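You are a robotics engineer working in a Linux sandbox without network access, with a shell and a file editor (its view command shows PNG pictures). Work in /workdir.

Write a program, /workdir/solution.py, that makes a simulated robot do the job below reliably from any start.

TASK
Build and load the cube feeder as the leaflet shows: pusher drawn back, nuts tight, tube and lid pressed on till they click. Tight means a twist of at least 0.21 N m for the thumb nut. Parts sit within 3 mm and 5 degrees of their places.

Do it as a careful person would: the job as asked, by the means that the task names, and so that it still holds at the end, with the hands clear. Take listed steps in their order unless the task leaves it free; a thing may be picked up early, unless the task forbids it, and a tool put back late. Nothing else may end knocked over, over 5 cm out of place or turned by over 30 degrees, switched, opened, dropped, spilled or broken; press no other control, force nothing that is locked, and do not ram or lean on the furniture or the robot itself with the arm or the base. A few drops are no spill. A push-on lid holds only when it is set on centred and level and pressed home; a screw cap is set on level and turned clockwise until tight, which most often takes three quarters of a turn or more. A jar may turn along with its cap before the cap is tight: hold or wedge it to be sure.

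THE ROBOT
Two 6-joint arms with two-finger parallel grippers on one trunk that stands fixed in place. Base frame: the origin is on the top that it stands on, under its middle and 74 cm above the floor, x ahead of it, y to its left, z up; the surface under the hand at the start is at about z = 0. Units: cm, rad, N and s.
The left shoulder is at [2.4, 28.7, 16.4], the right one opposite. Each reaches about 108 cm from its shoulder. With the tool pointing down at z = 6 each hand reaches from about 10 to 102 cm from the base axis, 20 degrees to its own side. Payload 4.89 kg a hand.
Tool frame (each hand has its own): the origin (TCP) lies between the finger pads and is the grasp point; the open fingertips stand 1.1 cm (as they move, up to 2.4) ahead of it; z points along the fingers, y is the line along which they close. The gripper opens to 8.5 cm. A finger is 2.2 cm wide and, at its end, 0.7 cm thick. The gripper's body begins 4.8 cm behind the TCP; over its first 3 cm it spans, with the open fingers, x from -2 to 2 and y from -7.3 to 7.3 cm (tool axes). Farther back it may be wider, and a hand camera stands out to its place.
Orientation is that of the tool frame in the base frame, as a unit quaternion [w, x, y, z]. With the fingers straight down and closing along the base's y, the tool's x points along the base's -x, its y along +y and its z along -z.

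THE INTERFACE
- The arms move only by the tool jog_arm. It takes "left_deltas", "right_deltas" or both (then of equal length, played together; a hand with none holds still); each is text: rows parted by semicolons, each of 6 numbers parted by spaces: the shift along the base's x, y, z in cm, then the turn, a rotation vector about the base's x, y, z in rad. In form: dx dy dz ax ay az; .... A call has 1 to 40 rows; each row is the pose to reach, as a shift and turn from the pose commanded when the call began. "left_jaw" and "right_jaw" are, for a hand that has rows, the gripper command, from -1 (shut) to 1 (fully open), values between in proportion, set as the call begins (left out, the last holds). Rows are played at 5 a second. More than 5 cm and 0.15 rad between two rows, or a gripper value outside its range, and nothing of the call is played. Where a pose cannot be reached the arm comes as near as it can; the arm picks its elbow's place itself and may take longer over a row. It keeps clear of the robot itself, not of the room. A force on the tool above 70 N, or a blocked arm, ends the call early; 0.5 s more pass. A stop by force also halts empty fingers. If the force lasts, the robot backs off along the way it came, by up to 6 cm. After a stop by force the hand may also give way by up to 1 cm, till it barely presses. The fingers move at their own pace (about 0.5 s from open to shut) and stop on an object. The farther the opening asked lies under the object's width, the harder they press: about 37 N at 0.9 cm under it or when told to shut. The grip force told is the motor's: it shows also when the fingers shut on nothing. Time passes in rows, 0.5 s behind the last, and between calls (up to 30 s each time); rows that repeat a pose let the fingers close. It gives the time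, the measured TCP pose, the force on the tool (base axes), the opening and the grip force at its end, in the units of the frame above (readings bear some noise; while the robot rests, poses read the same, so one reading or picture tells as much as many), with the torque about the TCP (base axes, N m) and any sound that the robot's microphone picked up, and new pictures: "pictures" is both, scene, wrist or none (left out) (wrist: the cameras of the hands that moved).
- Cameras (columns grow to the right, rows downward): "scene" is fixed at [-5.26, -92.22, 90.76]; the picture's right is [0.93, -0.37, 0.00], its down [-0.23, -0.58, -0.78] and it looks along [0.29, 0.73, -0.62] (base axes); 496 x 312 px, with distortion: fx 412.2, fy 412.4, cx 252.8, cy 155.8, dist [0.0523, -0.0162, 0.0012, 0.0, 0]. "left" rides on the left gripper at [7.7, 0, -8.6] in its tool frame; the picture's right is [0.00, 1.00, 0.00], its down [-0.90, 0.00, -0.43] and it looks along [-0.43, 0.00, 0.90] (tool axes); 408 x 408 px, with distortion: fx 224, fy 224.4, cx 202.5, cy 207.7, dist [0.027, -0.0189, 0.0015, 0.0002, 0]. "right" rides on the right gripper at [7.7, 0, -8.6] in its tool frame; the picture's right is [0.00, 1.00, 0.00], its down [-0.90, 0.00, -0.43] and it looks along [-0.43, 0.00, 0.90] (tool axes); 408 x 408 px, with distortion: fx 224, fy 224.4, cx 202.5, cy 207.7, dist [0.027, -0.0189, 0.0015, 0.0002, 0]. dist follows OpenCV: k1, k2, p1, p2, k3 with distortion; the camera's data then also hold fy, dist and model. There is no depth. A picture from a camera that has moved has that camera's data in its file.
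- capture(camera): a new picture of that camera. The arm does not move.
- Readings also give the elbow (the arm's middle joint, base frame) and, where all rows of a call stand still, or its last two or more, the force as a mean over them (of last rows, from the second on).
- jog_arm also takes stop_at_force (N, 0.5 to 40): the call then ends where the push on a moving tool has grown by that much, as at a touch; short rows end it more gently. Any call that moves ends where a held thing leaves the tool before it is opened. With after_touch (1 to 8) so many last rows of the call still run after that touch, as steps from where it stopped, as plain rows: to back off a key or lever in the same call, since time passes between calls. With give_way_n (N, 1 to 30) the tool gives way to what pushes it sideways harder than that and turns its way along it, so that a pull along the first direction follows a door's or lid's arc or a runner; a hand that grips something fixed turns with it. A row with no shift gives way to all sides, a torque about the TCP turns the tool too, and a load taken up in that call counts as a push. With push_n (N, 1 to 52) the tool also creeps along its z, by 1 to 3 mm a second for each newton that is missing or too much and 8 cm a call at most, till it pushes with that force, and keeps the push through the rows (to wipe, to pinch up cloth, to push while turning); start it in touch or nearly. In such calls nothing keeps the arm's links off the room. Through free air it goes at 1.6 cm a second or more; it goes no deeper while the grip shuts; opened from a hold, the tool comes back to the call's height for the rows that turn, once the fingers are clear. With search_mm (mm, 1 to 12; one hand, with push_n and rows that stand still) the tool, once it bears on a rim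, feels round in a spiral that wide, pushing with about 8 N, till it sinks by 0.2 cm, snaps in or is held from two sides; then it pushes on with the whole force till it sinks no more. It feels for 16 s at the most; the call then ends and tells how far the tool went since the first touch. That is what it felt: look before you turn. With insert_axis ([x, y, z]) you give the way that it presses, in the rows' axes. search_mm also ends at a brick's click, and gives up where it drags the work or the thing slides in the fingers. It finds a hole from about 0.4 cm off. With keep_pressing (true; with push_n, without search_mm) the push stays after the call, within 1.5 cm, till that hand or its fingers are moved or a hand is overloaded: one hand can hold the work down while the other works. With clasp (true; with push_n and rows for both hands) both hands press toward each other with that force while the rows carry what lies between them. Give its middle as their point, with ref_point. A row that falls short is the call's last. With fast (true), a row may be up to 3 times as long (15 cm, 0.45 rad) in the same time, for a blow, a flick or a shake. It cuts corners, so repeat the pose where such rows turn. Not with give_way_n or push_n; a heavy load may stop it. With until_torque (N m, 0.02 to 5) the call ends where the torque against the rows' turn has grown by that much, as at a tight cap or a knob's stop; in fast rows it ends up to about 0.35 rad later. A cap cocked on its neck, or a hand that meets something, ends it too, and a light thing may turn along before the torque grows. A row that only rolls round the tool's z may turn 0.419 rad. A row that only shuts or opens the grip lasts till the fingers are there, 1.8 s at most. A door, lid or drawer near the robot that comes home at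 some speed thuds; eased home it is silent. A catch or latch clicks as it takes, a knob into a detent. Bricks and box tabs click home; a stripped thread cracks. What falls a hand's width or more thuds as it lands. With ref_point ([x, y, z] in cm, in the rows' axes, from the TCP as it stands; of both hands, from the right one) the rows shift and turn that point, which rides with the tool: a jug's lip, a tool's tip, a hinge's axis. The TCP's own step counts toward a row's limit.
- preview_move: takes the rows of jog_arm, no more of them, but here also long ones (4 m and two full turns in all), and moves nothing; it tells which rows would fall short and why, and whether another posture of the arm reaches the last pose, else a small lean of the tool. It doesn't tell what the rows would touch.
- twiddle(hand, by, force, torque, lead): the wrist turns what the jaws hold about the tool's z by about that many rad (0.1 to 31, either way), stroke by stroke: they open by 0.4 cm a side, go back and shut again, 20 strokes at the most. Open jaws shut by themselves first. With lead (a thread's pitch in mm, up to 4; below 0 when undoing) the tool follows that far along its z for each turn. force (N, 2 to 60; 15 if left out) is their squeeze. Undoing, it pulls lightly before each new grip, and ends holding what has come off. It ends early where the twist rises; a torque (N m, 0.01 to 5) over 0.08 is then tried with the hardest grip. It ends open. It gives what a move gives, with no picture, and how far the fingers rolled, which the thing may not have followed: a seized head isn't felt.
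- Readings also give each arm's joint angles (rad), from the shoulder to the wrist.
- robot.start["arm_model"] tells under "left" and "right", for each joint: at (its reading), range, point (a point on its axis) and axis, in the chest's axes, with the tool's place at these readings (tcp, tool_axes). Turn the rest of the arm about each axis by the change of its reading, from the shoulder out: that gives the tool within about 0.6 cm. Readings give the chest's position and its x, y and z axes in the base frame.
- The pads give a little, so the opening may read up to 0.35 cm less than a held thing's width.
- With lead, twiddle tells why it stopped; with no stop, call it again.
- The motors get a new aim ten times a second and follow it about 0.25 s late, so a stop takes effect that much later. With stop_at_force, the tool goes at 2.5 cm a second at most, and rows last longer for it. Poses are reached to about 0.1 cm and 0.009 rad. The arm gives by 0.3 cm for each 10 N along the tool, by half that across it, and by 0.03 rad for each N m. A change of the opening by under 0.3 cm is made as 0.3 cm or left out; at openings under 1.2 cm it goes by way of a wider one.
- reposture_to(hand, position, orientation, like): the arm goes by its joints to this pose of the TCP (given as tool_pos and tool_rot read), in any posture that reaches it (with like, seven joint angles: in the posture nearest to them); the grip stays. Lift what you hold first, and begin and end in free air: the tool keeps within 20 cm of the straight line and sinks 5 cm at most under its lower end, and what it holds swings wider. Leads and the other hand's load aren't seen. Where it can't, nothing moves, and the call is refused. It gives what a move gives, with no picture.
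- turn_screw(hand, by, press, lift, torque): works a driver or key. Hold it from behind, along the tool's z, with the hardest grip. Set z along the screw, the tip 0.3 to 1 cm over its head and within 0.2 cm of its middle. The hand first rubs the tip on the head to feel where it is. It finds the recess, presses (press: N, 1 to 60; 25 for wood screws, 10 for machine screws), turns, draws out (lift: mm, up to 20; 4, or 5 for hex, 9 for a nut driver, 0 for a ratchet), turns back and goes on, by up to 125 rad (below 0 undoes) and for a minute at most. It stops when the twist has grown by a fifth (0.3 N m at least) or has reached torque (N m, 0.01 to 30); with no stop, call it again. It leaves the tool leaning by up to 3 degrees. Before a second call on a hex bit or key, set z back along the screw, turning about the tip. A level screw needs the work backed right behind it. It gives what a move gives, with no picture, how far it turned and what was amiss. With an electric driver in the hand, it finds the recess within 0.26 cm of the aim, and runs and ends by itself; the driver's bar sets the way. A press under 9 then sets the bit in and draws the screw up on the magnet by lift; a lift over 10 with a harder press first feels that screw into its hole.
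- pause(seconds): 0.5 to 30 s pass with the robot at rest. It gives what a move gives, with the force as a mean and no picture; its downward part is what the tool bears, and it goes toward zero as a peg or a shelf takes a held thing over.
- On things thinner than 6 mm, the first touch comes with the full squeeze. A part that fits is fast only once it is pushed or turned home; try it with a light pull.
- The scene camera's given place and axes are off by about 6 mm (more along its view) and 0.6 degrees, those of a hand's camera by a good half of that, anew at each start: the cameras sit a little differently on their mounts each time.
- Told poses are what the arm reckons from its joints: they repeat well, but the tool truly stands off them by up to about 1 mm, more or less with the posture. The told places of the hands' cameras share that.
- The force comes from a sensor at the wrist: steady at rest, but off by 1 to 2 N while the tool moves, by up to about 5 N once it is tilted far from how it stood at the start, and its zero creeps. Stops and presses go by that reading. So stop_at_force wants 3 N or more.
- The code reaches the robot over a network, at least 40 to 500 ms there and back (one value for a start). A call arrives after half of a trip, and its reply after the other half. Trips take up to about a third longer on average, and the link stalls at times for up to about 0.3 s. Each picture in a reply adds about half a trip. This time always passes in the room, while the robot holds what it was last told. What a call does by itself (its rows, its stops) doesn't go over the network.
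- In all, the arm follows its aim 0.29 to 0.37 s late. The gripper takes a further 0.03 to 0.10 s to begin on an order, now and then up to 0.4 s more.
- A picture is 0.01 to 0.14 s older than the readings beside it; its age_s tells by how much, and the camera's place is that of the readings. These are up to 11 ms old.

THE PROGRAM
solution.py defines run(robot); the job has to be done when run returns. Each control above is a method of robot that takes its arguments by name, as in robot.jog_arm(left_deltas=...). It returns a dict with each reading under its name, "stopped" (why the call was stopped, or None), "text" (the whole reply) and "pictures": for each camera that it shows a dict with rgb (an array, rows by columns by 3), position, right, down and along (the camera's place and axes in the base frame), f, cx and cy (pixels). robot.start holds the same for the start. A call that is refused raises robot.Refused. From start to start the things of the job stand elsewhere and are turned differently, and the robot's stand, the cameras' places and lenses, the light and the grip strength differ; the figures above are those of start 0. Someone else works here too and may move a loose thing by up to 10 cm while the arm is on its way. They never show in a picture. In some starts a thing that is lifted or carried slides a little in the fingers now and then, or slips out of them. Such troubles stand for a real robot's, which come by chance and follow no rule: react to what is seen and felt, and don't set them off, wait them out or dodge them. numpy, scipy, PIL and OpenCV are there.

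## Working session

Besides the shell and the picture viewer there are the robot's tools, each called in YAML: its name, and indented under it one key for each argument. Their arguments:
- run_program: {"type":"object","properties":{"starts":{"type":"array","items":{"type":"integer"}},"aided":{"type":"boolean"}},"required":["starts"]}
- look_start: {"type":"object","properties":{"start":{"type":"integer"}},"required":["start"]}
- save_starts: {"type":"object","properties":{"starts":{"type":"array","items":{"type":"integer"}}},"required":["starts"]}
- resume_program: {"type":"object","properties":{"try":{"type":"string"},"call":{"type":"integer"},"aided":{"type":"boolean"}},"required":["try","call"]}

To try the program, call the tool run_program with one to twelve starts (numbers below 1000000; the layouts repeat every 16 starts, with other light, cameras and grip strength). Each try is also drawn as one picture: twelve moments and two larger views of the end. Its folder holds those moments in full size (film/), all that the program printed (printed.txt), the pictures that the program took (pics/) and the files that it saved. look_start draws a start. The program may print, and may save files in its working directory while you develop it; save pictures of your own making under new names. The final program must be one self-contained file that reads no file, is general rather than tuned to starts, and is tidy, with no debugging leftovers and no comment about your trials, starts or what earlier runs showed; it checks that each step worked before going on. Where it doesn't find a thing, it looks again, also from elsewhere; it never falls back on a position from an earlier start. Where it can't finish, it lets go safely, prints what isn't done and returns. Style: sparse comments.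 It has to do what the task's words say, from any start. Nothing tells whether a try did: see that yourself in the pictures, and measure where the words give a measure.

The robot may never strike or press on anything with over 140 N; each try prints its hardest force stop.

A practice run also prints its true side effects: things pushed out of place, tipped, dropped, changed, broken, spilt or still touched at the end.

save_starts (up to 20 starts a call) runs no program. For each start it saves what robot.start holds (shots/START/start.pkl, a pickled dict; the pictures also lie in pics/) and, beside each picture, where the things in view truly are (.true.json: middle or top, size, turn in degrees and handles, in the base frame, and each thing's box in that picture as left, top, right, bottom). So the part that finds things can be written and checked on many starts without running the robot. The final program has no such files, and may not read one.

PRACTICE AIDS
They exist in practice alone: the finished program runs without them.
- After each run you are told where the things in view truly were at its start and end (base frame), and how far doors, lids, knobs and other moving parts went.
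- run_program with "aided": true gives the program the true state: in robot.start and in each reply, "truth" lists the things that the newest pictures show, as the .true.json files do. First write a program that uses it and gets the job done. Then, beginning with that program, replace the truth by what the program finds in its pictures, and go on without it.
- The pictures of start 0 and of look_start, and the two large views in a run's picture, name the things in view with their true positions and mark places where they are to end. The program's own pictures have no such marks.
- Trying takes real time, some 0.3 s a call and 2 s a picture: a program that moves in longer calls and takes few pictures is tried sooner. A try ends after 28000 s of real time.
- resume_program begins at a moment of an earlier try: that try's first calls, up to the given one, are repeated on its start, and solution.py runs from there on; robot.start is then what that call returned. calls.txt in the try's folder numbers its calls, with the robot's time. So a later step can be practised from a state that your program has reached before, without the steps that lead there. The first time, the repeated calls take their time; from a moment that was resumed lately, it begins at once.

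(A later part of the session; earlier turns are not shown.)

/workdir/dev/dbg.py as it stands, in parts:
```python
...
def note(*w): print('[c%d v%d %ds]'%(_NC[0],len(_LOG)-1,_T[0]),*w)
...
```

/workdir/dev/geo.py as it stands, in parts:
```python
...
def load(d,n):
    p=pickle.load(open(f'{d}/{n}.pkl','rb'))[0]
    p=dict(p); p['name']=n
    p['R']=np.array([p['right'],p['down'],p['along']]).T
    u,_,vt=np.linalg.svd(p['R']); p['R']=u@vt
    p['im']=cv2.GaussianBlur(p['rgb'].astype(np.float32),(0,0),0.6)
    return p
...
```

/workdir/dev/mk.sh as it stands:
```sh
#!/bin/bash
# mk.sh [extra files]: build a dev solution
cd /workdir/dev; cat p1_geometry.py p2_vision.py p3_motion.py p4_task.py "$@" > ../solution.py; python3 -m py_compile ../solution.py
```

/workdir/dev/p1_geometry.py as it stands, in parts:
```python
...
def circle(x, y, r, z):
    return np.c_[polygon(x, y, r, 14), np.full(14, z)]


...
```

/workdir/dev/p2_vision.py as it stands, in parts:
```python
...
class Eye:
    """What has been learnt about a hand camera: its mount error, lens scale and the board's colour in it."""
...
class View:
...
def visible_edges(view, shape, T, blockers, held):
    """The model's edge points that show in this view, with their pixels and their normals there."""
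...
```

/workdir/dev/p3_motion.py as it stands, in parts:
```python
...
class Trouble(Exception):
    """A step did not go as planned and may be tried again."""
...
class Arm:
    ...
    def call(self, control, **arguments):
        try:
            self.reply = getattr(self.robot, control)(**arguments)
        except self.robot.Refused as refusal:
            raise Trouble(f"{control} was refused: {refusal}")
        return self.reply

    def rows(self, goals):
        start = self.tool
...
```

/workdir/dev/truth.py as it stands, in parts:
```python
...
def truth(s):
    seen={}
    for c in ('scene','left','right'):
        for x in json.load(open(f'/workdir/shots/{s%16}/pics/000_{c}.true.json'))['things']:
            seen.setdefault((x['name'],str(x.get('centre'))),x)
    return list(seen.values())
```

```bash
cd /workdir/dev && cat p4_task.py dbg.py x1.py
```

```text
# ---------------------------------------------------------------- the job

HELD = (0.5, 0.03, 0.5, 0.01, 0.12, 0.01)


def note(*words):
    print(*words)


class Builder:
    def __init__(self, robot):
        self.arms = {side: Arm(robot, side) for side in ("left", "right")}
        self.bench = Bench()
        self.parts = self.bench.parts
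        self.busy = None

    # ---- getting about

    def outline(self, arm, width):
        points = hand_points(width)
        return points if arm.part is None else np.vstack([points, apply(arm.grip, arm.part.shape.points[::3])])

    def travel(self, arm, goal, width=None):
        """Up, across and down, as low as clears everything."""
        q = arm.solve(goal, 0.02)
        if q is None:
            raise Trouble(f"the {arm.side} arm cannot reach {goal[:3, 3].round(1)}")
        start, roll = arm.tool, arm.roll_sign * (q[-1] - arm.joints[-1])
        points = self.outline(arm, max(arm.width, width or 0))
        far = norm(goal[:2, 3] - start[:2, 3]) > 4 or norm(turn_between(start, goal)) > 0.3
        floor = 0 if not far else 3.5 if arm.part else 8.3
        for height in np.arange(min(start[2, 3], goal[2, 3]), 45, 1.5):
            A, B = (placed(T, (*T[:2, 3], max(T[2, 3], height))) for T in (start, goal))
            across = arm.line(A, B, roll, 2.0)
            if all(apply(T, points)[:, 2].min() > floor and self.bench.room(T, points, arm.part)[1] > 0.5 + 0.7 * far
                   for T in [A] + across):
                break
        path = arm.line(A, B, roll)
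        if A[2, 3] > start[2, 3]:
            path = arm.line(start, A) + [A] + path
        if B[2, 3] > goal[2, 3]:
            path += [B] + arm.line(B, goal, stride=3.0)
        arm.follow(path + [goal], width)
        if norm(arm.tool[:3, 3] - goal[:3, 3]) > 0.3 or norm(turn_between(arm.tool, goal)) > 0.02:
            arm.move(goal)
        if norm(arm.tool[:3, 3] - goal[:3, 3]) > 0.5 or norm(turn_between(arm.tool, goal)) > 0.04:
            raise Trouble(f"the {arm.side} arm fell short of {goal[:3, 3].round(1)}")

    def park(self, arm):
        self.travel(arm, placed(DOWN, (40, arm.sign * 44, 30)))

    def take_turn(self, arm):
        """Gets the other arm out of the way."""
        if self.busy is not arm:
            self.park(next(other for other in self.arms.values() if other is not arm))
            self.busy = arm

    def can_be_at(self, arm, T):
        return min(self.bench.room(T, hand_points(FULL_OPEN))) > 1.0 and arm.solve(T) is not None

    def view_poses(self, arm, point, offsets, yaw):
        """Tool poses that put the camera at these offsets from a point, turned as near to yaw as can be reached."""
        for rise, lean, turn in itertools.product((0, 3, 7), (0, 0.3), (0, 0.6, -0.6, 1.3, -1.3, 2.1, -2.1, PI)):
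            R = rot_z(yaw + turn) @ rot_y(lean) @ DOWN
            poses = [placed(R, point + apply(rot_z(yaw + turn), offset) + rise * UP - apply(R, CAMERA[:3, 3]))
                     for offset in offsets]
            if all(self.can_be_at(arm, T) for T in poses):
                return poses
        raise Trouble(f"the {arm.side} camera cannot get a view of {point.round(1)}")

    def look_at(self, arm, point, offsets, yaw=0.0):
        self.take_turn(arm)
        views = []
        for T in self.view_poses(arm, np.asarray(point, float), offsets, yaw):
            self.travel(arm, T, FULL_OPEN)
            views.append(arm.look())
        return views

    # ---- finding things

    def survey(self, x=36.0, height=42.0):
        R, views = rot_y(0.21) @ DOWN, []
        for side, ys in (("left", (24, 4)), ("right", (-16, -36))):
            arm = self.arms[side]
            if arm.tool[2, 3] < 29:
                self.travel(arm, placed(arm.tool, (*arm.tool[:2, 3], 31)))
            self.take_turn(arm)
            for y in ys[::arm.sign]:
                self.travel(arm, placed(R, (x, y, height) - apply(R, CAMERA[:3, 3])), FULL_OPEN)
                views.append(arm.look())
        return views

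    def sight_base(self, views):
        fits = []
        for T in base_guesses(views):
            near = sorted(views, key=lambda v: norm(v.camera[:2, 3] - T[:2, 3]))[:1]
            blockers = [(shape, T @ inv(self.bench.base) @ place) for shape, place in self.bench.assembly()[1:]]
            T = align(BASE, T, near, (5, 4, 3, 2, 1.5), (3, 3, 0.3, 0.01, 0.01, 1), blockers=blockers)
            fits.append((support(BASE, T, near, blockers=blockers), T))
        score, T = max(fits, key=lambda f: f[0], default=(0, None))
        note("base seen", [round(f[0], 2) for f in fits])
        if score < 0.45:
            raise Trouble("the feeder base is not in view")
        self.move_base(placed(T, (*T[:2, 3], BOARD_TOP)))

    def move_base(self, T):
        for part in self.parts.values():
            if part.fitted:
                part.pose = T @ inv(self.bench.base) @ part.pose
        self.bench.base = T

    def calibrate_arm(self, arm):
        middle = apply(self.bench.base, (0, 0, 3))
        views = self.look_at(arm, middle, [(-1, 0, 24)])
        for yaw, offset in ((0.0, (-10, 0, 15)), (1.5, (-7, 0, 16)), (-1.5, (-7, 0, 16)), (-2.4, (-4, 0, 17))):
            views += self.look_at(arm, middle, [offset], arm.sign * yaw)
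        T = calibrate(arm.eye, BASE, self.bench.base, views, 0.02)
        scores = [support(BASE, T, [view]) for view in views]
        note("calibrated", arm.side, np.round(scores, 2), arm.eye.mount[:3, 3].round(3),
             np.degrees(turn_between(np.eye(4), arm.eye.mount)).round(2), round(arm.eye.zoom, 4),
             T[:3, 3].round(2), np.degrees(turn_between(np.eye(4), T)).round(2))
        if min(scores) < 0.5:
            arm.eye.mount, arm.eye.zoom = np.eye(4), 1.0
            raise Trouble("the views of the base do not agree")
        arm.calibrated = True
        self.move_base(T)

    def candidates(self, part, views):
        """Scored poses of the part wherever its colour shows in the work area, best first."""
        blockers = self.bench.assembly() if part.colour == "dark" else self.bench.assembly()[1:]
        spots = [(view, uv, view.point_at(uv, 2.5)) for view in views for uv in blobs(view, part, blockers)]
        spots.sort(key=lambda s: norm(s[2] - s[0].camera[:3, 3]))
        done, found = [], []
        for view, uv, point in spots:
            if any(norm(point - p) < 1.5 for p in done) or not self.bench.in_work_area(view.point_at(uv, 2 * part.shape.middle[2])):
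                continue
            done.append(point)
            others = sorted((v for v in views if v is not view and v.sees(point)[0]),
                            key=lambda v: norm(v.camera[:3, 3] - point))
            score, T = recognise(part, [view] + others[:1], uv, self.bench.level_at(point), blockers, 3)
            if self.bench.in_work_area(apply(T, part.shape.middle)):
                found.append((score, T))
        return sorted(found, key=lambda f: -f[0])

    def is_taken(self, part, T):
        """Whether another part is known to be there."""
        middle = apply(T, part.shape.middle)
        return any(other.pose is not None and other is not part and other.colour == part.colour
                   and other.shape.distance(apply(inv(other.pose), [middle]))[0] < 0.6 for other in self.parts.values())

    def sight(self, part, views):
        found = [(score, T) for score, T in self.candidates(part, views) if score > 0.55 and not self.is_taken(part, T)]
        part.pose = found[0][1] if found else None
        note("sighted", part.name, [(round(s, 2), apply(T, part.shape.middle).round(1), round(np.degrees(tilt_of(T)))) for s, T in found[:3]])

    def take_stock(self):
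        bench = self.bench
        views = self.survey()
        bench.board, bench.leaflet = find_board(views), find_leaflet(views)
        if bench.board is None or bench.leaflet is None:
            raise Trouble("the board or the leaflet is not in view")
        self.sight_base(views)
        for side in ("right", "left"):
            if not self.arms[side].calibrated:
                self.calibrate_arm(self.arms[side])
        bench.board, bench.leaflet = find_board(views), find_leaflet(views)
        for part in self.parts.values():
            self.sight(part, views)
        bench.note_clutter(views)

    def examine(self, arm, part):
        """Measures a loose part from close by."""
        middle = apply(part.pose, part.shape.middle)
        top = apply(part.pose, part.shape.corners)[:, 2].max()
        views = self.look_at(arm, (*middle[:2], top), [(-1, 4.5, 15), (-8, -4.5, 15)])
        blockers = self.bench.assembly() if part.colour == "dark" else []
        centre = apply(part.pose, np.vstack([s.corners for s in part.shape.solids]).mean(0))
        score, T = recognise(part, views, views[0].project(centre)[0], self.bench.level_at(middle), blockers, 6, part.pose)
        note("examined", part.name, round(score, 2), apply(T, part.shape.middle).round(2), np.degrees([yaw_of(T), tilt_of(T)]).round(1))
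        if score < 0.6:
            raise Trouble(f"the {part.name} is not where it was")
        part.pose = self.steadied(part, T, views, blockers)
        return views

    def steadied(self, part, T, views, blockers=()):
        """A part that is nearly level lies quite level."""
        if tilt_of(T) > 0.07:
            return T
        T = nudged(rot_z(yaw_of(T)), np.zeros(3), np.r_[T[:3, 3], 0, 0, 0])
        return align(part.shape, T, views, (1.5, 1.2), (3, 3, 0.3, 1e-4, 1e-4, 1), blockers=blockers)

    # ---- picking up and putting down

    def grasp_room(self, part, grasp, T):
        """How freely the open hand comes down to this grasp on the part lying at T; below 0 if it does not."""
        points, tool = hand_points(grasp.opening), T @ grasp.tool
        drop = reach_of(grasp.width) - reach_of(grasp.opening)
        rooms = [self.bench.room(tool @ pose((0, 0, z)), points, part) for z in (drop, -1.5, -3.5)]
        ground, things = np.min(rooms, axis=0)
        return min(3 * (ground - 0.1), things - 0.2, 1.0)

    def pick(self, arm, part, grasp, views):
        """Checks from just above that the part is still there, takes it and lifts it."""
        self.travel(arm, part.pose @ grasp.tool @ pose((0, 0, -3.5)), grasp.opening)
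        view = arm.look()
        blockers = self.bench.assembly() if part.colour == "dark" else []
        T = align(part.shape, part.pose, [view], (4, 3, 2), (1, 1, 0.1, 0.01, 0.01, 0.3), held=True)
        there = support(part.shape, T, [view], held=True)
        note("above", part.name, round(there, 2), (T[:3, 3] - part.pose[:3, 3]).round(2), round(coverage(part, T, [view]), 2))
        if there < 0.45 or norm(apply(T, part.shape.middle) - apply(part.pose, part.shape.middle)) > 0.35:
            raise Trouble(f"the {part.name} has moved")
        part.pose = self.steadied(part, align(part.shape, part.pose, views + [view], (2, 1.5, 1.2), blockers=blockers),
                                  views + [view], blockers)
        goal = part.pose @ grasp.tool
        if arm.feel(goal, 6, 0.5) and norm(arm.tool[:3, 3] - goal[:3, 3]) > 0.3:
            arm.move(arm.tool @ pose((0, 0, -4)))
            raise Trouble(f"the fingers met something beside the {part.name}")
        arm.settle(goal, tolerance=0.07)
        arm.set_width(grasp.width + 0.3)
        arm.set_width(0)
        note("gripped", part.name, arm.width, arm.reading("finger_force"), arm.force)
        if not grasp.width - 0.5 < arm.width < grasp.width + 0.3:
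            arm.set_width(grasp.opening)
            arm.move(arm.tool @ pose((0, 0, -4)))
            raise Trouble(f"the fingers did not close on the {part.name}")
        arm.part, arm.grip, part.pose = part, self.centred(inv(arm.tool) @ part.pose, grasp), None
        arm.move(shifted(arm.tool, 3 * UP), stride=1.0)

    @staticmethod
    def centred(grip, grasp):
        """The pads square and centre the part; only its place between them is kept."""
        error = grip @ grasp.tool
        return pose((error[0, 3], 0, error[2, 3]), (0, turn_between(np.eye(4), error)[1], 0)) @ inv(grasp.tool)

    def check_grip(self, arm, view):
        """Measures how the part sits between the fingers."""
        part, expected = arm.part, view.tool @ arm.grip
        options = dict(axes=view.tool[:3, :3], anchor=expected, held=True)
        T = align(part.shape, expected, [view], (4, 3, 2, 1.5, 1.2), HELD, **options)
        score = support(part.shape, T, [view], held=True)
        slide = view.tool[:3, :3].T @ (apply(T, part.shape.middle) - apply(expected, part.shape.middle))
        turn = view.tool[:3, :3].T @ turn_between(expected, T)
        note("in hand", part.name, round(score, 2), slide.round(3), np.degrees(turn).round(2))
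        arm.grip = inv(view.tool) @ T

    def release(self, arm, opening, rise=4.0):
        part = arm.part
        part.pose = arm.tool @ arm.grip
        arm.part = None
        arm.set_width(opening)
        arm.move(arm.tool @ pose((0, 0, -rise)), stride=1.5)

    def place_of(self, part):
        """Where the part belongs, and how far above that it first comes near other parts."""
        parts, chute = self.parts, self.bench.base @ pose((CHUTE_X, 0, 0))
        if part.shape is PUSHER:
            return self.bench.base @ pose((-3.83, 0, FLOOR)), BLOCK_TOP - FLOOR
        if part.shape is BRIDGE:
            return chute @ pose((0, 0, BLOCK_TOP)), STUD_TOP - BLOCK_TOP
        if part.shape is NUT:
            return chute @ pose((0, STUD_Y if part.name == "first nut" else -STUD_Y, DECK)), STUD_TOP - DECK
        if part.shape is TUBE:
            return (parts["bridge"].pose if parts["bridge"].fitted else chute @ pose((0, 0, BLOCK_TOP))) @ pose((0, 0, 0.8)), 1.0
        mouth = parts["tube"].pose @ pose((0, 0, TUBE_HEIGHT))
        return (mouth @ pose((0, 0, -1.3)), 1.3) if part.shape is CUBE else (mouth @ pose((0, 0, -0.7)), 0.7)

    def fitting_plan(self, arm, part):
        """The best grasp that both takes the part where it lies and puts it in its place."""
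        place, options = self.place_of(part)[0], []
        for grasp in fitting_grasps(part):
            tool = part.pose @ grasp.tool
            room = self.grasp_room(part, grasp, part.pose)
            if room > 0:
                options.append((room + 0.3 * grasp.opening + 0.15 * np.cos(yaw_of(tool @ DOWN)), grasp, tool))
        for _, grasp, tool in sorted(options, key=lambda o: -o[0]):
            if any(arm.solve(tool @ pose((0, 0, z))) is None for z in (0, -4)):
                continue
            ends = [(S, place @ S @ grasp.tool) for S in part.symmetries if S[2, 2] > 0.9]
            if part.shape is NUT:
                ends = [(S, T) for S, T in ends if abs(T[:3, 1] @ self.bench.base[:3, 1]) < 0.3]
            for S, end in sorted(ends, key=lambda e: abs(yaw_of(e[1] @ DOWN))):
                high = shifted(end, 1.0 * UP)
                if arm.solve(end, 0.2) is not None and self.bench.gap(apply(high, HAND_BODY), part).min() > 1:
                    return grasp, S
        return None

    def arm_for(self, part):
        return self.arms["left" if part.pose[1, 3] > self.bench.board[1, 3] + (-8 if part.shape in (PUSHER, BRIDGE, NUT) else 8) else "right"]

    def fetch(self, part):
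        arm = self.arm_for(part)
        views = self.examine(arm, part)
        grasp, symmetry = self.fitting_plan(arm, part)
        self.pick(arm, part, grasp, views)
        return arm, symmetry

    # ---- fitting

    def track_base(self, view, held=()):
        blockers = self.bench.assembly()[1:] + list(held)
        T = align(BASE, self.bench.base, [view], (4, 3, 2, 1.5, 1.2), FLAT, blockers=blockers)
        score = support(BASE, T, [view], blockers=blockers)
        note("base", round(score, 2), (T[:3, 3] - self.bench.base[:3, 3]).round(3), round(np.degrees(wrap(yaw_of(T) - yaw_of(self.bench.base))), 2))
        if score < 0.45:
            raise Trouble("the feeder base has moved")
        self.move_base(T)

    def track(self, part, views, held=(), spread=(1, 1, 0.02, 0.003, 0.003, 0.2)):
        blockers = self.bench.assembly(part) + list(held)
        T = align(part.shape, part.pose, views, (3, 2, 1.5, 1.2), spread, blockers=blockers)
        score = support(part.shape, T, views, blockers=blockers)
        rel = inv(self.bench.base) @ T
        note("tracked", part.name, round(score, 2), (T[:3, 3] - part.pose[:3, 3]).round(3), rel[:3, 3].round(2), np.degrees(turn_between(np.eye(4), rel)).round(1))
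        part.pose = T
        return score

    def line_up(self, arm, symmetry, hover):
        """Brings the held part to just above its place, by a picture that shows both."""
        part = arm.part
        place, entry = self.place_of(part)
        self.travel(arm, shifted(place @ symmetry, (entry + hover) * UP) @ inv(arm.grip))
        view = arm.look()
        self.check_grip(arm, view)
        held = [(part.shape, view.tool @ arm.grip)]
        self.track_base(view, held)
        if part.shape in (TUBE, CUBE, LID):
            self.track(self.parts["bridge" if part.shape is TUBE else "tube"], [view], held)
        place, entry = self.place_of(part)
        goal = place @ symmetry @ inv(arm.grip)
        arm.settle(shifted(goal, (entry + 0.2) * UP), arm.grip[:3, 3])
        return goal, entry


# ==== dev hooks
import pickle as _pk, time as _time
_LOG=[]
_old_look=Arm.look
def _look(self):
    v=_old_look(self); _LOG.append(v); v.n=len(_LOG)-1
    _pk.dump((self.side,self.reply['pictures'][self.side],v.tool,v.width,self.eye.mount,self.eye.zoom,self.eye.tint),open('v%03d.pkl'%v.n,'wb'))
    return v
Arm.look=_look
_NC=[0]; _T=[0]
_old_call=Arm.call
def _call(self,control,**a):
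    r=_old_call(self,control,**a); _NC[0]+=1; _T[0]=r.get('time',0)
    extra={k:v for k,v in r.items() if not k.startswith(('left_','right_','chest','left ','right ')) and k not in('text','pictures','truth','time','stopped')}
    if r['stopped'] or extra: note('   >',control,(r['stopped'] or '')[:150],extra or '',self.tool[:3,3].round(2),self.force)
    return r
Arm.call=_call
def note(*w): print('[c%d v%d %ds]'%(_NC[0],len(_LOG)-1,_T[0]),*w)
_old_support=support
def support(shape,T,views,**o):
    s=_old_support(shape,T,views,**o)
    if len(views)<=2 and views[0].camera[2,3]<38:
        with open('fits.pkl','ab') as f: _pk.dump((_SH[shape],T,[v.n for v in views],s),f)
    return s
_SH={BASE:'BASE',CUBE:'CUBE',PUSHER:'PUSHER',BRIDGE:'BRIDGE',NUT:'NUT',TUBE:'TUBE',LID:'LID'}
def save_state(b,name):
    st=dict(bench={k:getattr(b.bench,k) for k in('board','leaflet','base','clutter')},parts={n:(p.pose,p.fitted) for n,p in b.parts.items()},
      arms={s:{k:(v.name if isinstance(v,Part) else v.__dict__ if k=='eye' else v) for k,v in a.__dict__.items() if k not in('robot','reply')} for s,a in b.arms.items()},busy=b.busy.side,extra=getattr(b,'extra',None))
    _pk.dump(st,open(name+'.state','wb')); note('STATE',name)
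def load_state(robot,path):
    st=_pk.load(open(path,'rb')); b=Builder.__new__(Builder); b.bench=Bench(); b.parts=b.bench.parts; b.bench.__dict__.update(st['bench']); b.arms={}
    for n,(T,f) in st['parts'].items(): b.parts[n].pose,b.parts[n].fitted=T,f
    for s,d in st['arms'].items():
        a=Arm.__new__(Arm); a.__dict__.update(d); a.robot,a.reply=robot,robot.start; a.eye=Eye(); a.eye.__dict__.update(d['eye']); a.part=b.parts.get(d['part']); b.arms[s]=a
    b.busy=b.arms[st['busy']]; b.extra=st['extra']; return b
def run(robot):
    b=Builder(robot); b.take_stock(); save_state(b,'stock')
    for name in ('pusher','bridge','first nut'):
        part=b.parts[name]
        arm,S=b.fetch(part)
        goal,entry=b.line_up(arm,S,1.2)
        b.extra=(goal,entry); save_state(b,name.replace(' ','_'))
        hit=arm.feel(shifted(goal,-.3*UP),5,.2)
        note('down',hit,(arm.tool[:3,3]-goal[:3,3]).round(2),arm.force)
        if name=='first nut': arm.look(); break
        b.release(arm,arm.width+1.0); part.fitted=True
        v=arm.look(); b.track_base(v); b.track(part,[v])
```

```bash
cd /workdir/dev && python3 - <<'E'
s=open('p3_motion.py').read()
s=s.replace('''            self.reply = getattr(self.robot, control)(**arguments)
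        except self.robot.Refused as refusal:
            raise Trouble(f"{control} was refused: {refusal}")
        return self.reply
''','''            reply = getattr(self.robot, control)(**arguments)
        except self.robot.Refused as refusal:
            raise Trouble(f"{control} was refused: {refusal}")
        self.reply = {**self.reply, **reply}
        return reply
''')
open('p3_motion.py','w').write(s)
s=open('dbg.py').read()
s=s.replace("_T[0]=r.get('time',0)","_T[0]=r.get('time',_T[0])").replace("if r['stopped'] or extra: note('   >',control,(r['stopped'] or '')","if r.get('stopped') or extra: note('   >',control,(r.get('stopped') or '')")
open('dbg.py','w').write(s)
E
./mk.sh dbg.py x1.py; ls ../runs
```

```text
002_start7
003_start10
004_start10
005_start10
006_start10
007_start0
007_start1
007_start2
007_start3
007_start4
007_start6
007_start7
007_start8
008_start10
```

run_program:
  starts: [10]

```text
start 10: the program ran to its end; ended at 158 s after 90 calls; force stops 0; side effects: feeder nut0 is still touched; picture: runs/009_start10/film.png
truly, at the start (base frame, cm): feeder base middle [37.0, -5.0, 3.8], turned -90.0 degrees; pusher middle [41.1, 8.3, 3.7], turned -8.0 degrees; bridge plate middle [27.9, 17.1, 2.1], turned -109.0 degrees; test cube middle [23.6, -35.1, 1.3], turned -125.0 degrees; test cube middle [38.0, -22.4, 2.5], turned -81.0 degrees; test cube middle [27.3, -17.9, 2.5], turned -5.0 degrees; thumb nut middle [26.0, 7.9, 2.0], turned -17.0 degrees; thumb nut middle [41.6, 24.0, 1.2], turned 27.0 degrees; cube tube middle [49.6, -10.1, 4.5], turned 173.0 degrees; tube lid middle [28.8, -28.4, 2.5], turned -93.0 degrees; feeder leaflet middle [63.0, -5.0, 13.3], turned -90.0 degrees; blue plug middle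 [50.8, 32.7, 0.7], turned -176.0 degrees; blue plug middle [54.2, 32.7, 0.7], turned -15.0 degrees; green plug middle [47.2, 32.7, 0.7], turned -5.0 degrees; green plug middle [43.8, 32.7, 0.7], turned -64.0 degrees; white plug middle [40.2, 32.7, 0.7], turned -5.0 degrees
truly, at the end (base frame, cm): feeder base middle [37.0, -5.0, 3.8], turned -90.0 degrees; pusher middle [37.0, -1.4, 5.3], turned -90.0 degrees; bridge plate middle [37.0, -6.2, 5.8], turned -90.0 degrees; test cube middle [23.6, -35.1, 1.3], turned -125.0 degrees; test cube middle [38.0, -22.4, 2.5], turned -81.0 degrees; test cube middle [27.3, -17.9, 2.5], turned -5.0 degrees; thumb nut middle [40.8, -6.1, 7.2], turned -30.0 degrees; cube tube middle [49.6, -10.1, 4.5], turned 173.0 degrees; tube lid middle [28.8, -28.4, 2.5], turned -93.0 degrees; feeder kit board middle [37.0, -5.0, 0.6], turned -90.0 degrees; feeder leaflet middle [63.0, -5.0, 13.3], turned -90.0 degrees; green t-shirt middle [34.0, -59.3, 2.5], its own corners (two of the hem, then the upper outer ends) [[37.8, -60.8, 0.2], [33.7, -55.9, 3.9], [31.8, -48.6, 1.8], [39.2, -69.8, 0.1]], the middle of its top edge [22.1, -54.0, 0.5], 23% lying open
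ure  {'taken': ''} [34.56 21.6   9.23] [ 0.5 -0.2  0.1]
[c54 v19 109s]    > capture  {'taken': ''} [27.58 12.73  9.25] [ 0.  -0.1  0.3]
[c54 v20 109s] examined bridge 0.88 [27.9  17.18  1.96] [70.6  0.3]
[c56 v20 113s]    > capture  {'taken': ''} [27.82 17.17  7.74] [ 0.1 -0.5  0. ]
[c56 v21 113s] above bridge 0.79 [-0.    0.02  0.  ] 0.92
[c60 v21 119s] gripped bridge 4.2 35.1 [-0.1  0.8  3.6]
[c63 v21 124s]    > capture  {'taken': ''} [37.08 -6.08 10.72] [ 0.2  0.  -0.4]
[c63 v22 124s] in hand bridge 0.76 [-0.01   0.048 -0.015] [-0.15 -0.15 -0.25]
[c63 v22 124s] base 0.76 [-0.026 -0.006  0.   ] 0.07
[c66 v22 127s] STATE bridge
[c67 v22 130s]    > jog_arm stopped in row 11 (left hand): the force on the tool changed by as much as was asked; the commanded pose now lies on the row's line, as far along as t {'stopped in row 11 (left hand)': "the force on the tool changed by as much as was asked; the commanded pose now lies on the row's line, as far along as the tool got"} [36.98 -6.17  7.95] [ 0.4 -0.2  1.4]
[c67 v22 130s] down True [-0.02  0.03  0.04] [ 0.4 -0.2  1.4]
[c70 v22 133s]    > capture  {'taken': ''} [36.94 -6.18 11.96] [ 0.1 -0.1 -0.3]
[c70 v23 133s] base 0.74 [ 0.035 -0.009 -0.   ] 0.03
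[c70 v23 133s] tracked bridge 0.79 [-0.03   0.007  0.004] [ 1.16 -0.04  3.59] [  0.   -0.3 179.9]
[c72 v23 135s]    > capture  {'taken': ''} [32.72 12.42  8.88] [ 0.5 -0.2  0.5]
[c74 v24 138s]    > capture  {'taken': ''} [25.67  3.51  8.93] [-0.1  0.   0.2]
[c74 v25 138s] examined first nut 0.84 [26.02  7.95  1.82] [13.2  1.7]
[c76 v25 141s]    > capture  {'taken': ''} [26.02  7.99  7.31] [ 0.3 -0.4 -0.2]
[c76 v26 141s] above first nut 0.7 [ 0.06  0.01 -0.09] 0.9
[c80 v26 147s] gripped first nut 2.88 35.3 [-0.1  0.1  0.3]
[c83 v26 151s]    > capture  {'taken': ''} [41.03 -6.17 10.39] [0.7 0.  0.5]
[c83 v27 151s] in hand first nut 0.55 [-0.29   0.05   0.338] [-0.01 -3.86 -0.02]
[c83 v27 151s] base 0.76 [-0.006  0.017 -0.001] -0.11
[c88 v27 155s] STATE first_nut
[c89 v27 157s]    > jog_arm stopped in row 6 (left hand): the force on the tool changed by as much as was asked; the commanded pose now lies on the row's line, as far along as th {'stopped in row 6 (left hand)': "the force on the tool changed by as much as was asked; the commanded pose now lies on the row's line, as far along as the tool got"} [40.94 -6.14  9.1 ] [0.4 0.1 0.7]
[c89 v27 157s] down True [0.02 0.03 0.42] [0.4 0.1 0.7]
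[c90 v27 157s]    > capture  {'taken': ''} [40.94 -6.14  9.1 ] [0.4 0.1 0.7]
```

```bash
cd /workdir/runs/009_start10 && grep -v "capture" printed.txt | cut -c1-220 | head -60; tail -5 calls.txt | cut -c1-200; ls
```

```text
[c10 v3 15s] base seen [0.87, 0.87, 0.69, 0.56]
[c21 v8 34s] calibrated right [0.84 0.68 0.78 0.74 0.79] [-0.036 -0.353  0.428] [-0.3   0.21  0.03] 1.0004 [37.08 -5.09  1.2 ] [ -0.14   0.17 -90.26]
[c33 v13 59s] calibrated left [0.78 0.72 0.73 0.76 0.73] [0.163 0.039 0.988] [-0.3  -0.21 -0.04] 1.0006 [37.01 -4.93  1.2 ] [ 5.000e-02  1.800e-01 -8.997e+01]
[c33 v13 59s] sighted pusher [(0.84, array([41.1,  8.4,  3.5]), 1)]
[c33 v13 59s] sighted bridge [(0.88, array([27.9, 17.2,  1.9]), 1), (0.82, array([27.8, 17.2,  1.8]), 1)]
[c33 v13 59s] sighted tube [(0.76, array([ 49.7, -10.1,   4.2]), 1), (0.75, array([ 49.6, -10.4,   4.2]), 3), (0.74, array([ 49.7, -10.3,   3.9]), 2)]
[c33 v13 59s] sighted lid [(0.84, array([ 28.9, -28.6,   2.4]), 5), (0.65, array([ 28.9, -28.5,   1.8]), 138), (0.57, array([ 56.5, -20.8,   2. ]), 114)]
[c33 v13 59s] sighted first nut [(0.84, array([26. ,  8. ,  1.7]), 0), (np.float64(0.62), array([41.7, 24.3,  0.1]), 3)]
[c33 v13 59s] sighted second nut [(np.float64(0.62), array([41.7, 24.3,  0.1]), 3)]
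[c33 v13 59s] sighted red cube [(0.84, array([ 23.6, -35.2,   1.1]), 1)]
[c33 v13 59s] sighted yellow cube [(0.79, array([ 38.2, -22.8,   2.2]), 12)]
[c33 v13 59s] sighted green cube [(0.81, array([ 27.3, -17.9,   2.3]), 1)]
[c33 v13 59s] STATE stock
[c37 v15 81s] examined pusher 0.81 [41.12  8.36  3.48] [-8.2  0.3]
[c39 v16 84s] above pusher 0.88 [ 0.1  -0.02 -0.1 ] 0.93
[c42 v16 90s] gripped pusher 2.84 35.6 [-0.2 -0.1  0.3]
[c45 v17 95s] in hand pusher 0.87 [-0.01   0.018  0.03 ] [-0.03 -0.42  0.11]
[c45 v17 95s] base 0.87 [ 0.018 -0.027 -0.   ] 0.06
[c46 v17 96s] STATE pusher
[c47 v17 99s]    > jog_arm stopped in row 11 (left hand): the force on the tool changed by as much as was asked; the commanded pose now lies on the row's line, as far along as t {'stopped in row 11 (left hand)': "the for
[c47 v17 99s] down True [0.02 0.   1.11] [ 0.2 -0.2  1.1]
[c50 v18 102s] base 0.8 [-0.009  0.016 -0.   ] -0.09
[c50 v18 102s] tracked pusher 0.47 [-0.029 -0.039 -0.001] [-3.82  0.    1.89] [0.2 0.3 0.1]
[c54 v20 109s] examined bridge 0.88 [27.9  17.18  1.96] [70.6  0.3]
[c56 v21 113s] above bridge 0.79 [-0.    0.02  0.  ] 0.92
[c60 v21 119s] gripped bridge 4.2 35.1 [-0.1  0.8  3.6]
[c63 v22 124s] in hand bridge 0.76 [-0.01   0.048 -0.015] [-0.15 -0.15 -0.25]
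[c63 v22 124s] base 0.76 [-0.026 -0.006  0.   ] 0.07
[c66 v22 127s] STATE bridge
[c67 v22 130s]    > jog_arm stopped in row 11 (left hand): the force on the tool changed by as much as was asked; the commanded pose now lies on the row's line, as far along as t {'stopped in row 11 (left hand)': "the fo
[c67 v22 130s] down True [-0.02  0.03  0.04] [ 0.4 -0.2  1.4]
[c70 v23 133s] base 0.74 [ 0.035 -0.009 -0.   ] 0.03
[c70 v23 133s] tracked bridge 0.79 [-0.03   0.007  0.004] [ 1.16 -0.04  3.59] [  0.   -0.3 179.9]
[c74 v25 138s] examined first nut 0.84 [26.02  7.95  1.82] [13.2  1.7]
[c76 v26 141s] above first nut 0.7 [ 0.06  0.01 -0.09] 0.9
[c80 v26 147s] gripped first nut 2.88 35.3 [-0.1  0.1  0.3]
[c83 v27 151s] in hand first nut 0.55 [-0.29   0.05   0.338] [-0.01 -3.86 -0.02]
[c83 v27 151s] base 0.76 [-0.006  0.017 -0.001] -0.11
[c88 v27 155s] STATE first_nut
[c89 v27 157s]    > jog_arm stopped in row 6 (left hand): the force on the tool changed by as much as was asked; the commanded pose now lies on the row's line, as far along as th {'stopped in row 6 (left hand)': "the for
[c89 v27 157s] down True [0.02 0.03 0.42] [0.4 0.1 0.7]
86 154.2 s jog_arm
87 155.1 s jog_arm
88 155.9 s jog_arm
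89 157.6 s jog_arm
90 157.7 s capture
bridge.state
calls.txt
film
film.png
first_nut.state
fits.pkl
pics
printed.txt
pusher.state
solution.py
stock.state
v000.pkl
v001.pkl
v002.pkl
v003.pkl
v004.pkl
v005.pkl
v006.pkl
v007.pkl
v008.pkl
v009.pkl
v010.pkl
v011.pkl
v012.pkl
v013.pkl
v014.pkl
v015.pkl
v016.pkl
v017.pkl
v018.pkl
v019.pkl
v020.pkl
v021.pkl
v022.pkl
v023.pkl
v024.pkl
v025.pkl
v026.pkl
v027.pkl
v028.pkl
```

View /workdir/runs/009_start10/film.png

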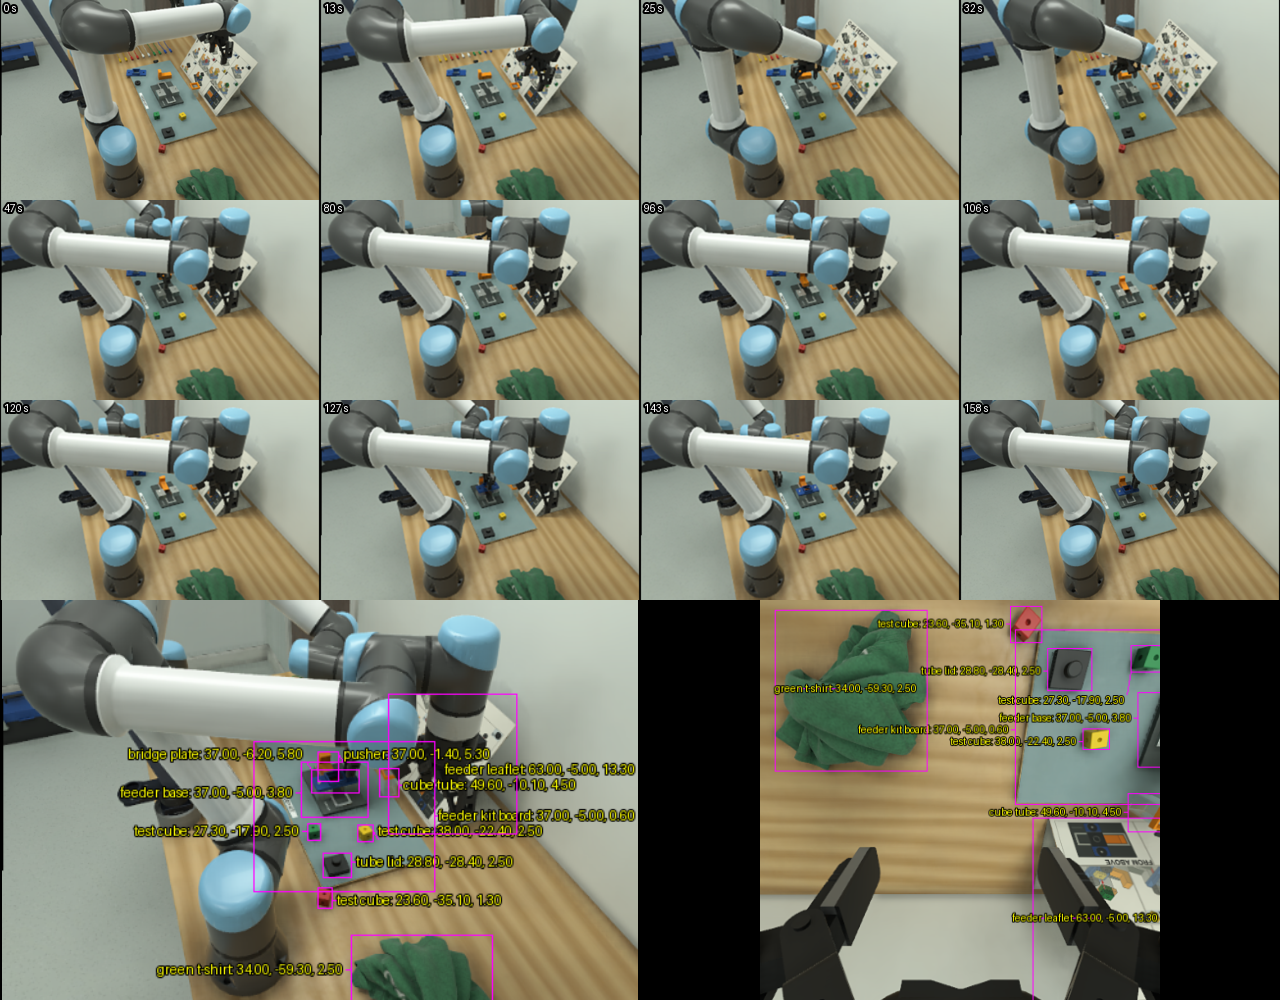

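```bash
cd /workdir/dev && cat > lib.py <<'E'
import sys,pickle,glob,os
exec(open('/workdir/dev/p1_geometry.py').read()); exec(open('/workdir/dev/p2_vision.py').read()); exec(open('/workdir/dev/p3_motion.py').read())
def loadv(run,n):
    side,pic,tool,width,mount,zoom,tint=pickle.load(open(f'{run}/v{n:03d}.pkl','rb'))
    e=Eye(); e.mount,e.zoom,e.tint=mount,zoom,tint
    v=View(pic,tool,width,e); v.rgb=np.asarray(pic['rgb']); v.side=side; return v
def fits(run):
    out=[]
    try:
        with open(f'{run}/fits.pkl','rb') as f:
            while True: out.append(pickle.load(f))
    except (EOFError,FileNotFoundError): pass
    return out
def overlay(v,items,S=3,crop=None,held=True):
    im=cv2.resize(v.rgb,None,fx=S,fy=S,interpolation=cv2.INTER_CUBIC).copy()
    cols=[(255,0,255),(0,255,0),(255,255,0),(0,255,255),(255,0,0)]
    for k,(sh,T) in enumerate(items):
        X,uv,n=visible_edges(v,sh,T,[],held)
        for p in uv: cv2.circle(im,tuple(np.round((p+.5)*S-.5).astype(int)),1,cols[k%5],-1)
    if crop: im=im[crop[1]*S:crop[3]*S,crop[0]*S:crop[2]*S]
    return im
def save(ims,cols=2,path='/workdir/m.png'):
    h=max(i.shape[0] for i in ims); w=max(i.shape[1] for i in ims); rows=(len(ims)+cols-1)//cols
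    o=np.zeros((rows*h,cols*w,3),np.uint8)
    for k,i in enumerate(ims): o[k//cols*h:k//cols*h+i.shape[0],k%cols*w:k%cols*w+i.shape[1]]=i
    cv2.imwrite(path,o[...,::-1])
def rundir(a):
    return a if os.path.isdir(a) else sorted(glob.glob(f'/workdir/runs/{a}*'))[0]
E
cat > sv.py <<'E'
# sv.py run scale cols [crop=x0,y0,x1,y1] [raw] n n n : show views with last fits
from lib import *
run=rundir(sys.argv[1]); S=float(sys.argv[2]); cols=int(sys.argv[3]); F=fits(run); crop=None; raw=False; ims=[]
for a in sys.argv[4:]:
    if a.startswith('crop='): crop=list(map(int,a[5:].split(','))); continue
    if a=='raw': raw=True; continue
    if a=='fit': raw=False; continue
    n=int(a); v=loadv(run,n); best={}
    for name,T,vs,s in F:
        if n in vs and (name not in best or s>best[name][0] or len(vs)==1): best[name]=(s,T)
    S=int(S) if S==int(S) else S
    im=overlay(v,[] if raw else [(globals()[k],T) for k,(s,T) in best.items()],S,crop)
    cv2.putText(im,a,(4,16),0,.6,(255,255,255),2); ims.append(im)
save(ims,cols)
E
python3 sv.py 009 2 2 crop=40,40,370,370 17 18 raw 23 27
```

```text
(no output)
```

View /workdir/m.png

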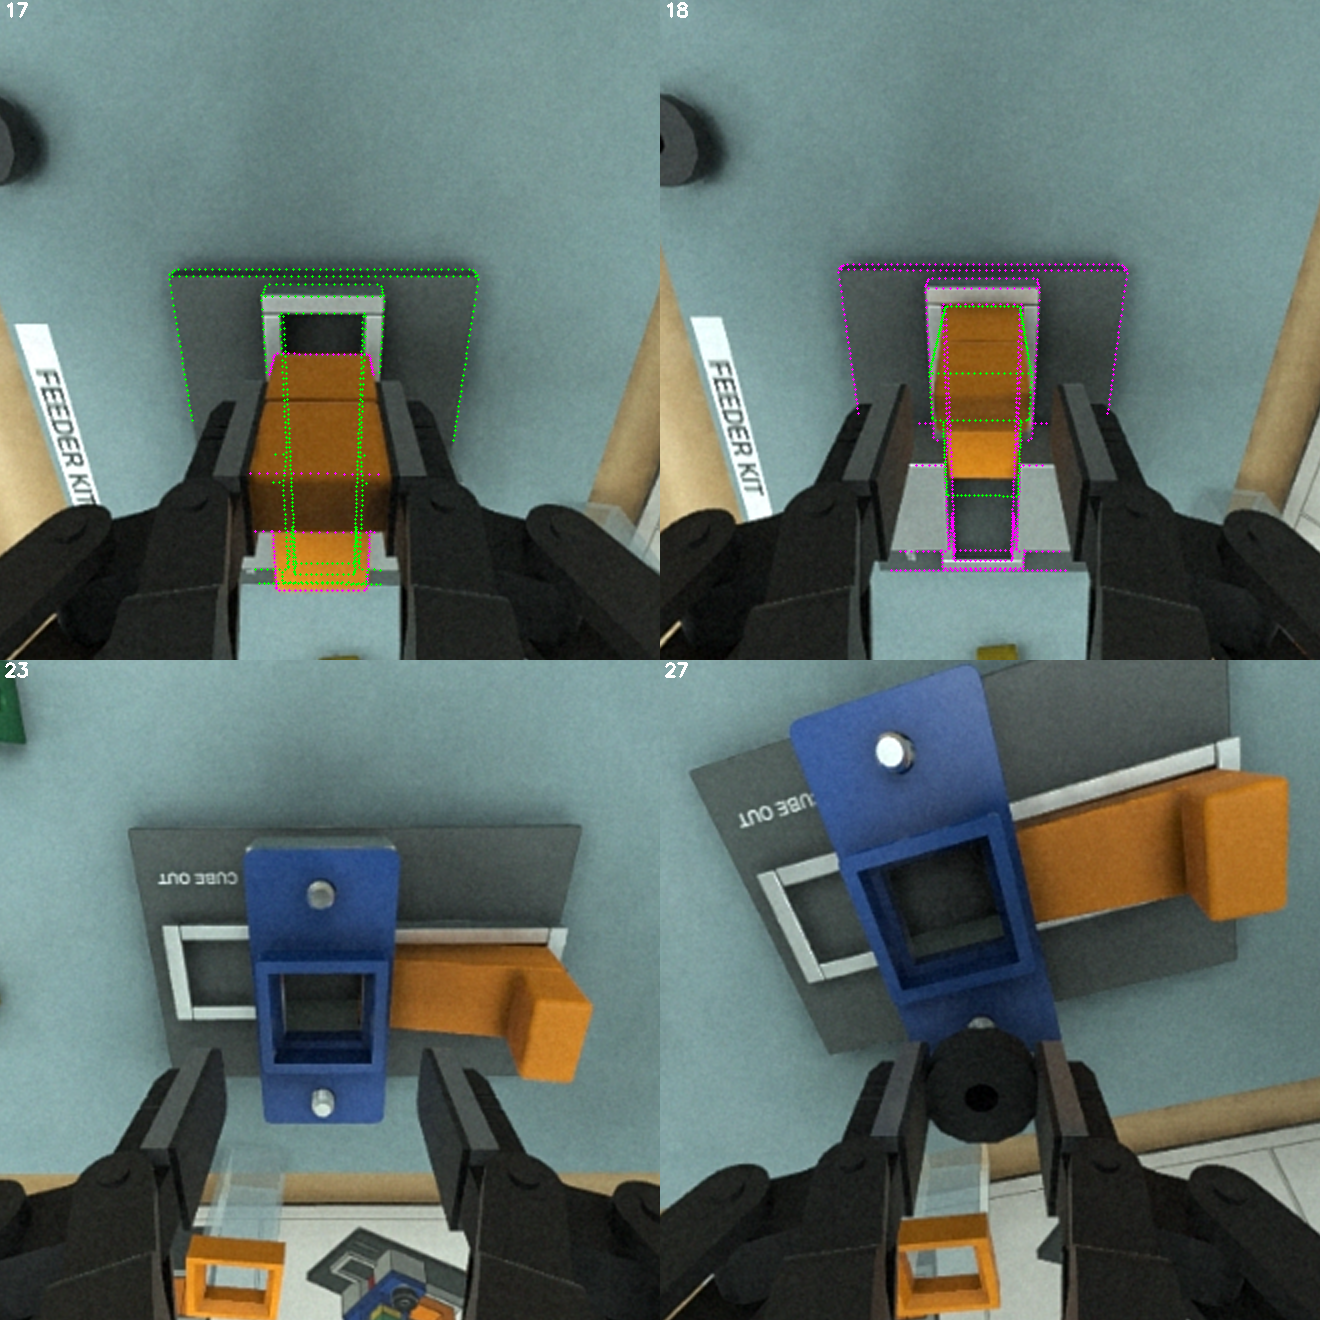

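```bash
cd /workdir/dev && cat truth.py; python3 -c "
from truth import *
t=truth(10)
print(type(t))
for x in (t if isinstance(t,list) else t.values()): print(x)
" | cut -c1-250 | head -14; cat geo.py | sed -n 1,118p | grep -n "^def \|^class "; cat fit_base.py
```

```text
import json,pickle,numpy as np
def truth(s):
    seen={}
    for c in ('scene','left','right'):
        for x in json.load(open(f'/workdir/shots/{s%16}/pics/000_{c}.true.json'))['things']:
            seen.setdefault((x['name'],str(x.get('centre'))),x)
    return list(seen.values())
<class 'list'>
{'name': 'feeder base', 'centre': [37.0, -5.0, 3.8], 'size': [16.8, 11.2, 5.2], 'yaw': -90.0, 'tilt': 0, 'foot_top_z': [1.2, 6.4], 'box': [233, 126, 285, 169]}
{'name': 'pusher', 'centre': [41.1, 8.3, 3.7], 'size': [7.0, 2.8, 5.0], 'yaw': -8.0, 'tilt': 0, 'foot_top_z': [1.2, 6.2], 'box': [244, 108, 266, 125]}
{'name': 'bridge plate', 'centre': [27.9, 17.1, 2.1], 'size': [4.8, 10.6, 1.8], 'yaw': -109.0, 'tilt': 0, 'foot_top_z': [1.2, 3.0], 'box': [195, 107, 227, 119]}
{'name': 'test cube', 'centre': [23.6, -35.1, 1.3], 'size': [2.5, 2.5, 2.5], 'yaw': -125.0, 'tilt': 90, 'foot_top_z': [0.0, 2.5], 'box': [246, 224, 257, 240]}
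{'name': 'test cube', 'centre': [38.0, -22.4, 2.5], 'size': [2.5, 2.5, 2.5], 'yaw': -81.0, 'tilt': 0, 'foot_top_z': [1.2, 3.7], 'box': [277, 175, 289, 188]}
{'name': 'test cube', 'centre': [27.3, -17.9, 2.5], 'size': [2.5, 2.5, 2.5], 'yaw': -5.0, 'tilt': 0, 'foot_top_z': [1.2, 3.7], 'box': [238, 174, 248, 187]}
{'name': 'thumb nut', 'centre': [26.0, 7.9, 2.0], 'size': [3.0, 3.0, 1.5], 'yaw': -17.0, 'tilt': 0, 'foot_top_z': [1.2, 2.7], 'box': [208, 126, 218, 133]}
{'name': 'thumb nut', 'centre': [41.6, 24.0, 1.2], 'size': [3.0, 3.0, 1.5], 'yaw': 27.0, 'tilt': 46, 'foot_top_z': [-0.8, 3.3], 'box': [237, 93, 246, 98]}
{'name': 'cube tube', 'centre': [49.6, -10.1, 4.5], 'size': [4.0, 4.0, 6.6], 'yaw': 173.0, 'tilt': 0, 'foot_top_z': [1.2, 7.8], 'box': [294, 128, 311, 153]}
{'name': 'tube lid', 'centre': [28.8, -28.4, 2.5], 'size': [4.7, 4.7, 2.6], 'yaw': -93.0, 'tilt': 0, 'foot_top_z': [1.2, 3.8], 'box': [250, 197, 272, 216]}
{'name': 'feeder leaflet', 'centre': [63.0, -5.0, 13.3], 'size': [42.0, 19.3, 26.5], 'yaw': -90.0, 'tilt': 0, 'foot_top_z': [0.0, 26.5], 'box': [279, 53, 401, 182]}
{'name': 'blue plug', 'centre': [50.8, 32.7, 0.7], 'size': [1.3, 1.3, 5.1], 'yaw': -176.0, 'tilt': 90, 'foot_top_z': [0.0, 1.3], 'box': [254, 77, 259, 85]}
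{'name': 'blue plug', 'centre': [54.2, 32.7, 0.7], 'size': [1.3, 1.3, 5.1], 'yaw': -15.0, 'tilt': 90, 'foot_top_z': [0.0, 1.3], 'box': [262, 75, 267, 82]}
6:def rv(w): return Rot.from_rotvec(w).as_matrix()
7:def load(d,n):
14:def campose(p,c):
16:def proj(p,X,c=np.zeros(6)):
21:def rect(x0,x1,y0,y1): return np.array([[x0,y0],[x1,y0],[x1,y1],[x0,y1]],float)
22:def ngon(cx,cy,r,n,a0=0):
24:def planes(s):
28:def inside(sol,X,eps=0):
33:def hidden(sol,X,o):
41:def segs(sol,marks):
51:def samples(sol,marks,step=0.2):
61:def fingers(p):
65:def match(p,uv,nrm,r):
76:def fit(model,par,free,views,pose,cam,fitcam=True,radii=(4,3,2,1.5,1.2),out='/workdir/m.png',posew=(1,1,300,300,300,1),zoom=3,cols=3,camw=(3,3,3,150,150,150)):
from geo import *
D='/workdir/runs/004_start10'
V=[load(D,n) for n in 'base_top base_top2 base_top3 base_a base_b base_c'.split()]
print(V[0]['f'],V[0]['cx'],V[0]['cy'])
def model(p):
    s=[(rect(-8.4,8.4,-5.6,5.6),0,p['t'])]
    for g in (1,-1):
        y=sorted([g*p['yi'],g*p['yb']]); s.append((rect(p['b0'],p['b1'],*y),p['t'],p['hb']))
        y=sorted([g*p['yi'],g*p['yw']])
        s.append((rect(p['r1'],p['b0'],*y),p['t'],p['hr'])); s.append((rect(p['b1'],p['f0'],*y),p['t'],p['hf']))
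        s.append((ngon(p['sx'],g*p['sy'],p['sr'],16),p['hb'],p['hs']))
    s.append((rect(p['r0'],p['r1'],-p['yw'],p['yw']),p['t'],p['hr']))
    s.append((rect(p['f0'],p['f1'],-p['yw'],p['yw']),p['t'],p['hf']))
    return s,[]
par=dict(t=.8,yi=1.5,yb=5.3,b0=-1.2,b1=3.6,hb=3.5,yw=2.1,r0=-8.1,r1=-7.45,hr=2.0,f0=6.85,f1=7.45,hf=1.4,sx=1.2,sy=4.0,sr=.35,hs=5.1)
fit(model,par,list(par),V,[37.1,-5.1,1.3,0,0,-np.pi/2],[-.07,-.27,.36,*np.radians([-.21,.31,-.1])],radii=(2,2,1.5,1.2,1.2),posew=(1,1,1,300,300,1),camw=(1,1,1,30,30,30))
```

```bash
cd /workdir/dev && python3 sv.py 009 6 2 crop=150,160,260,260 17 raw 17 crop=150,215,260,315 27 fit 27
```

```text
(no output)
```

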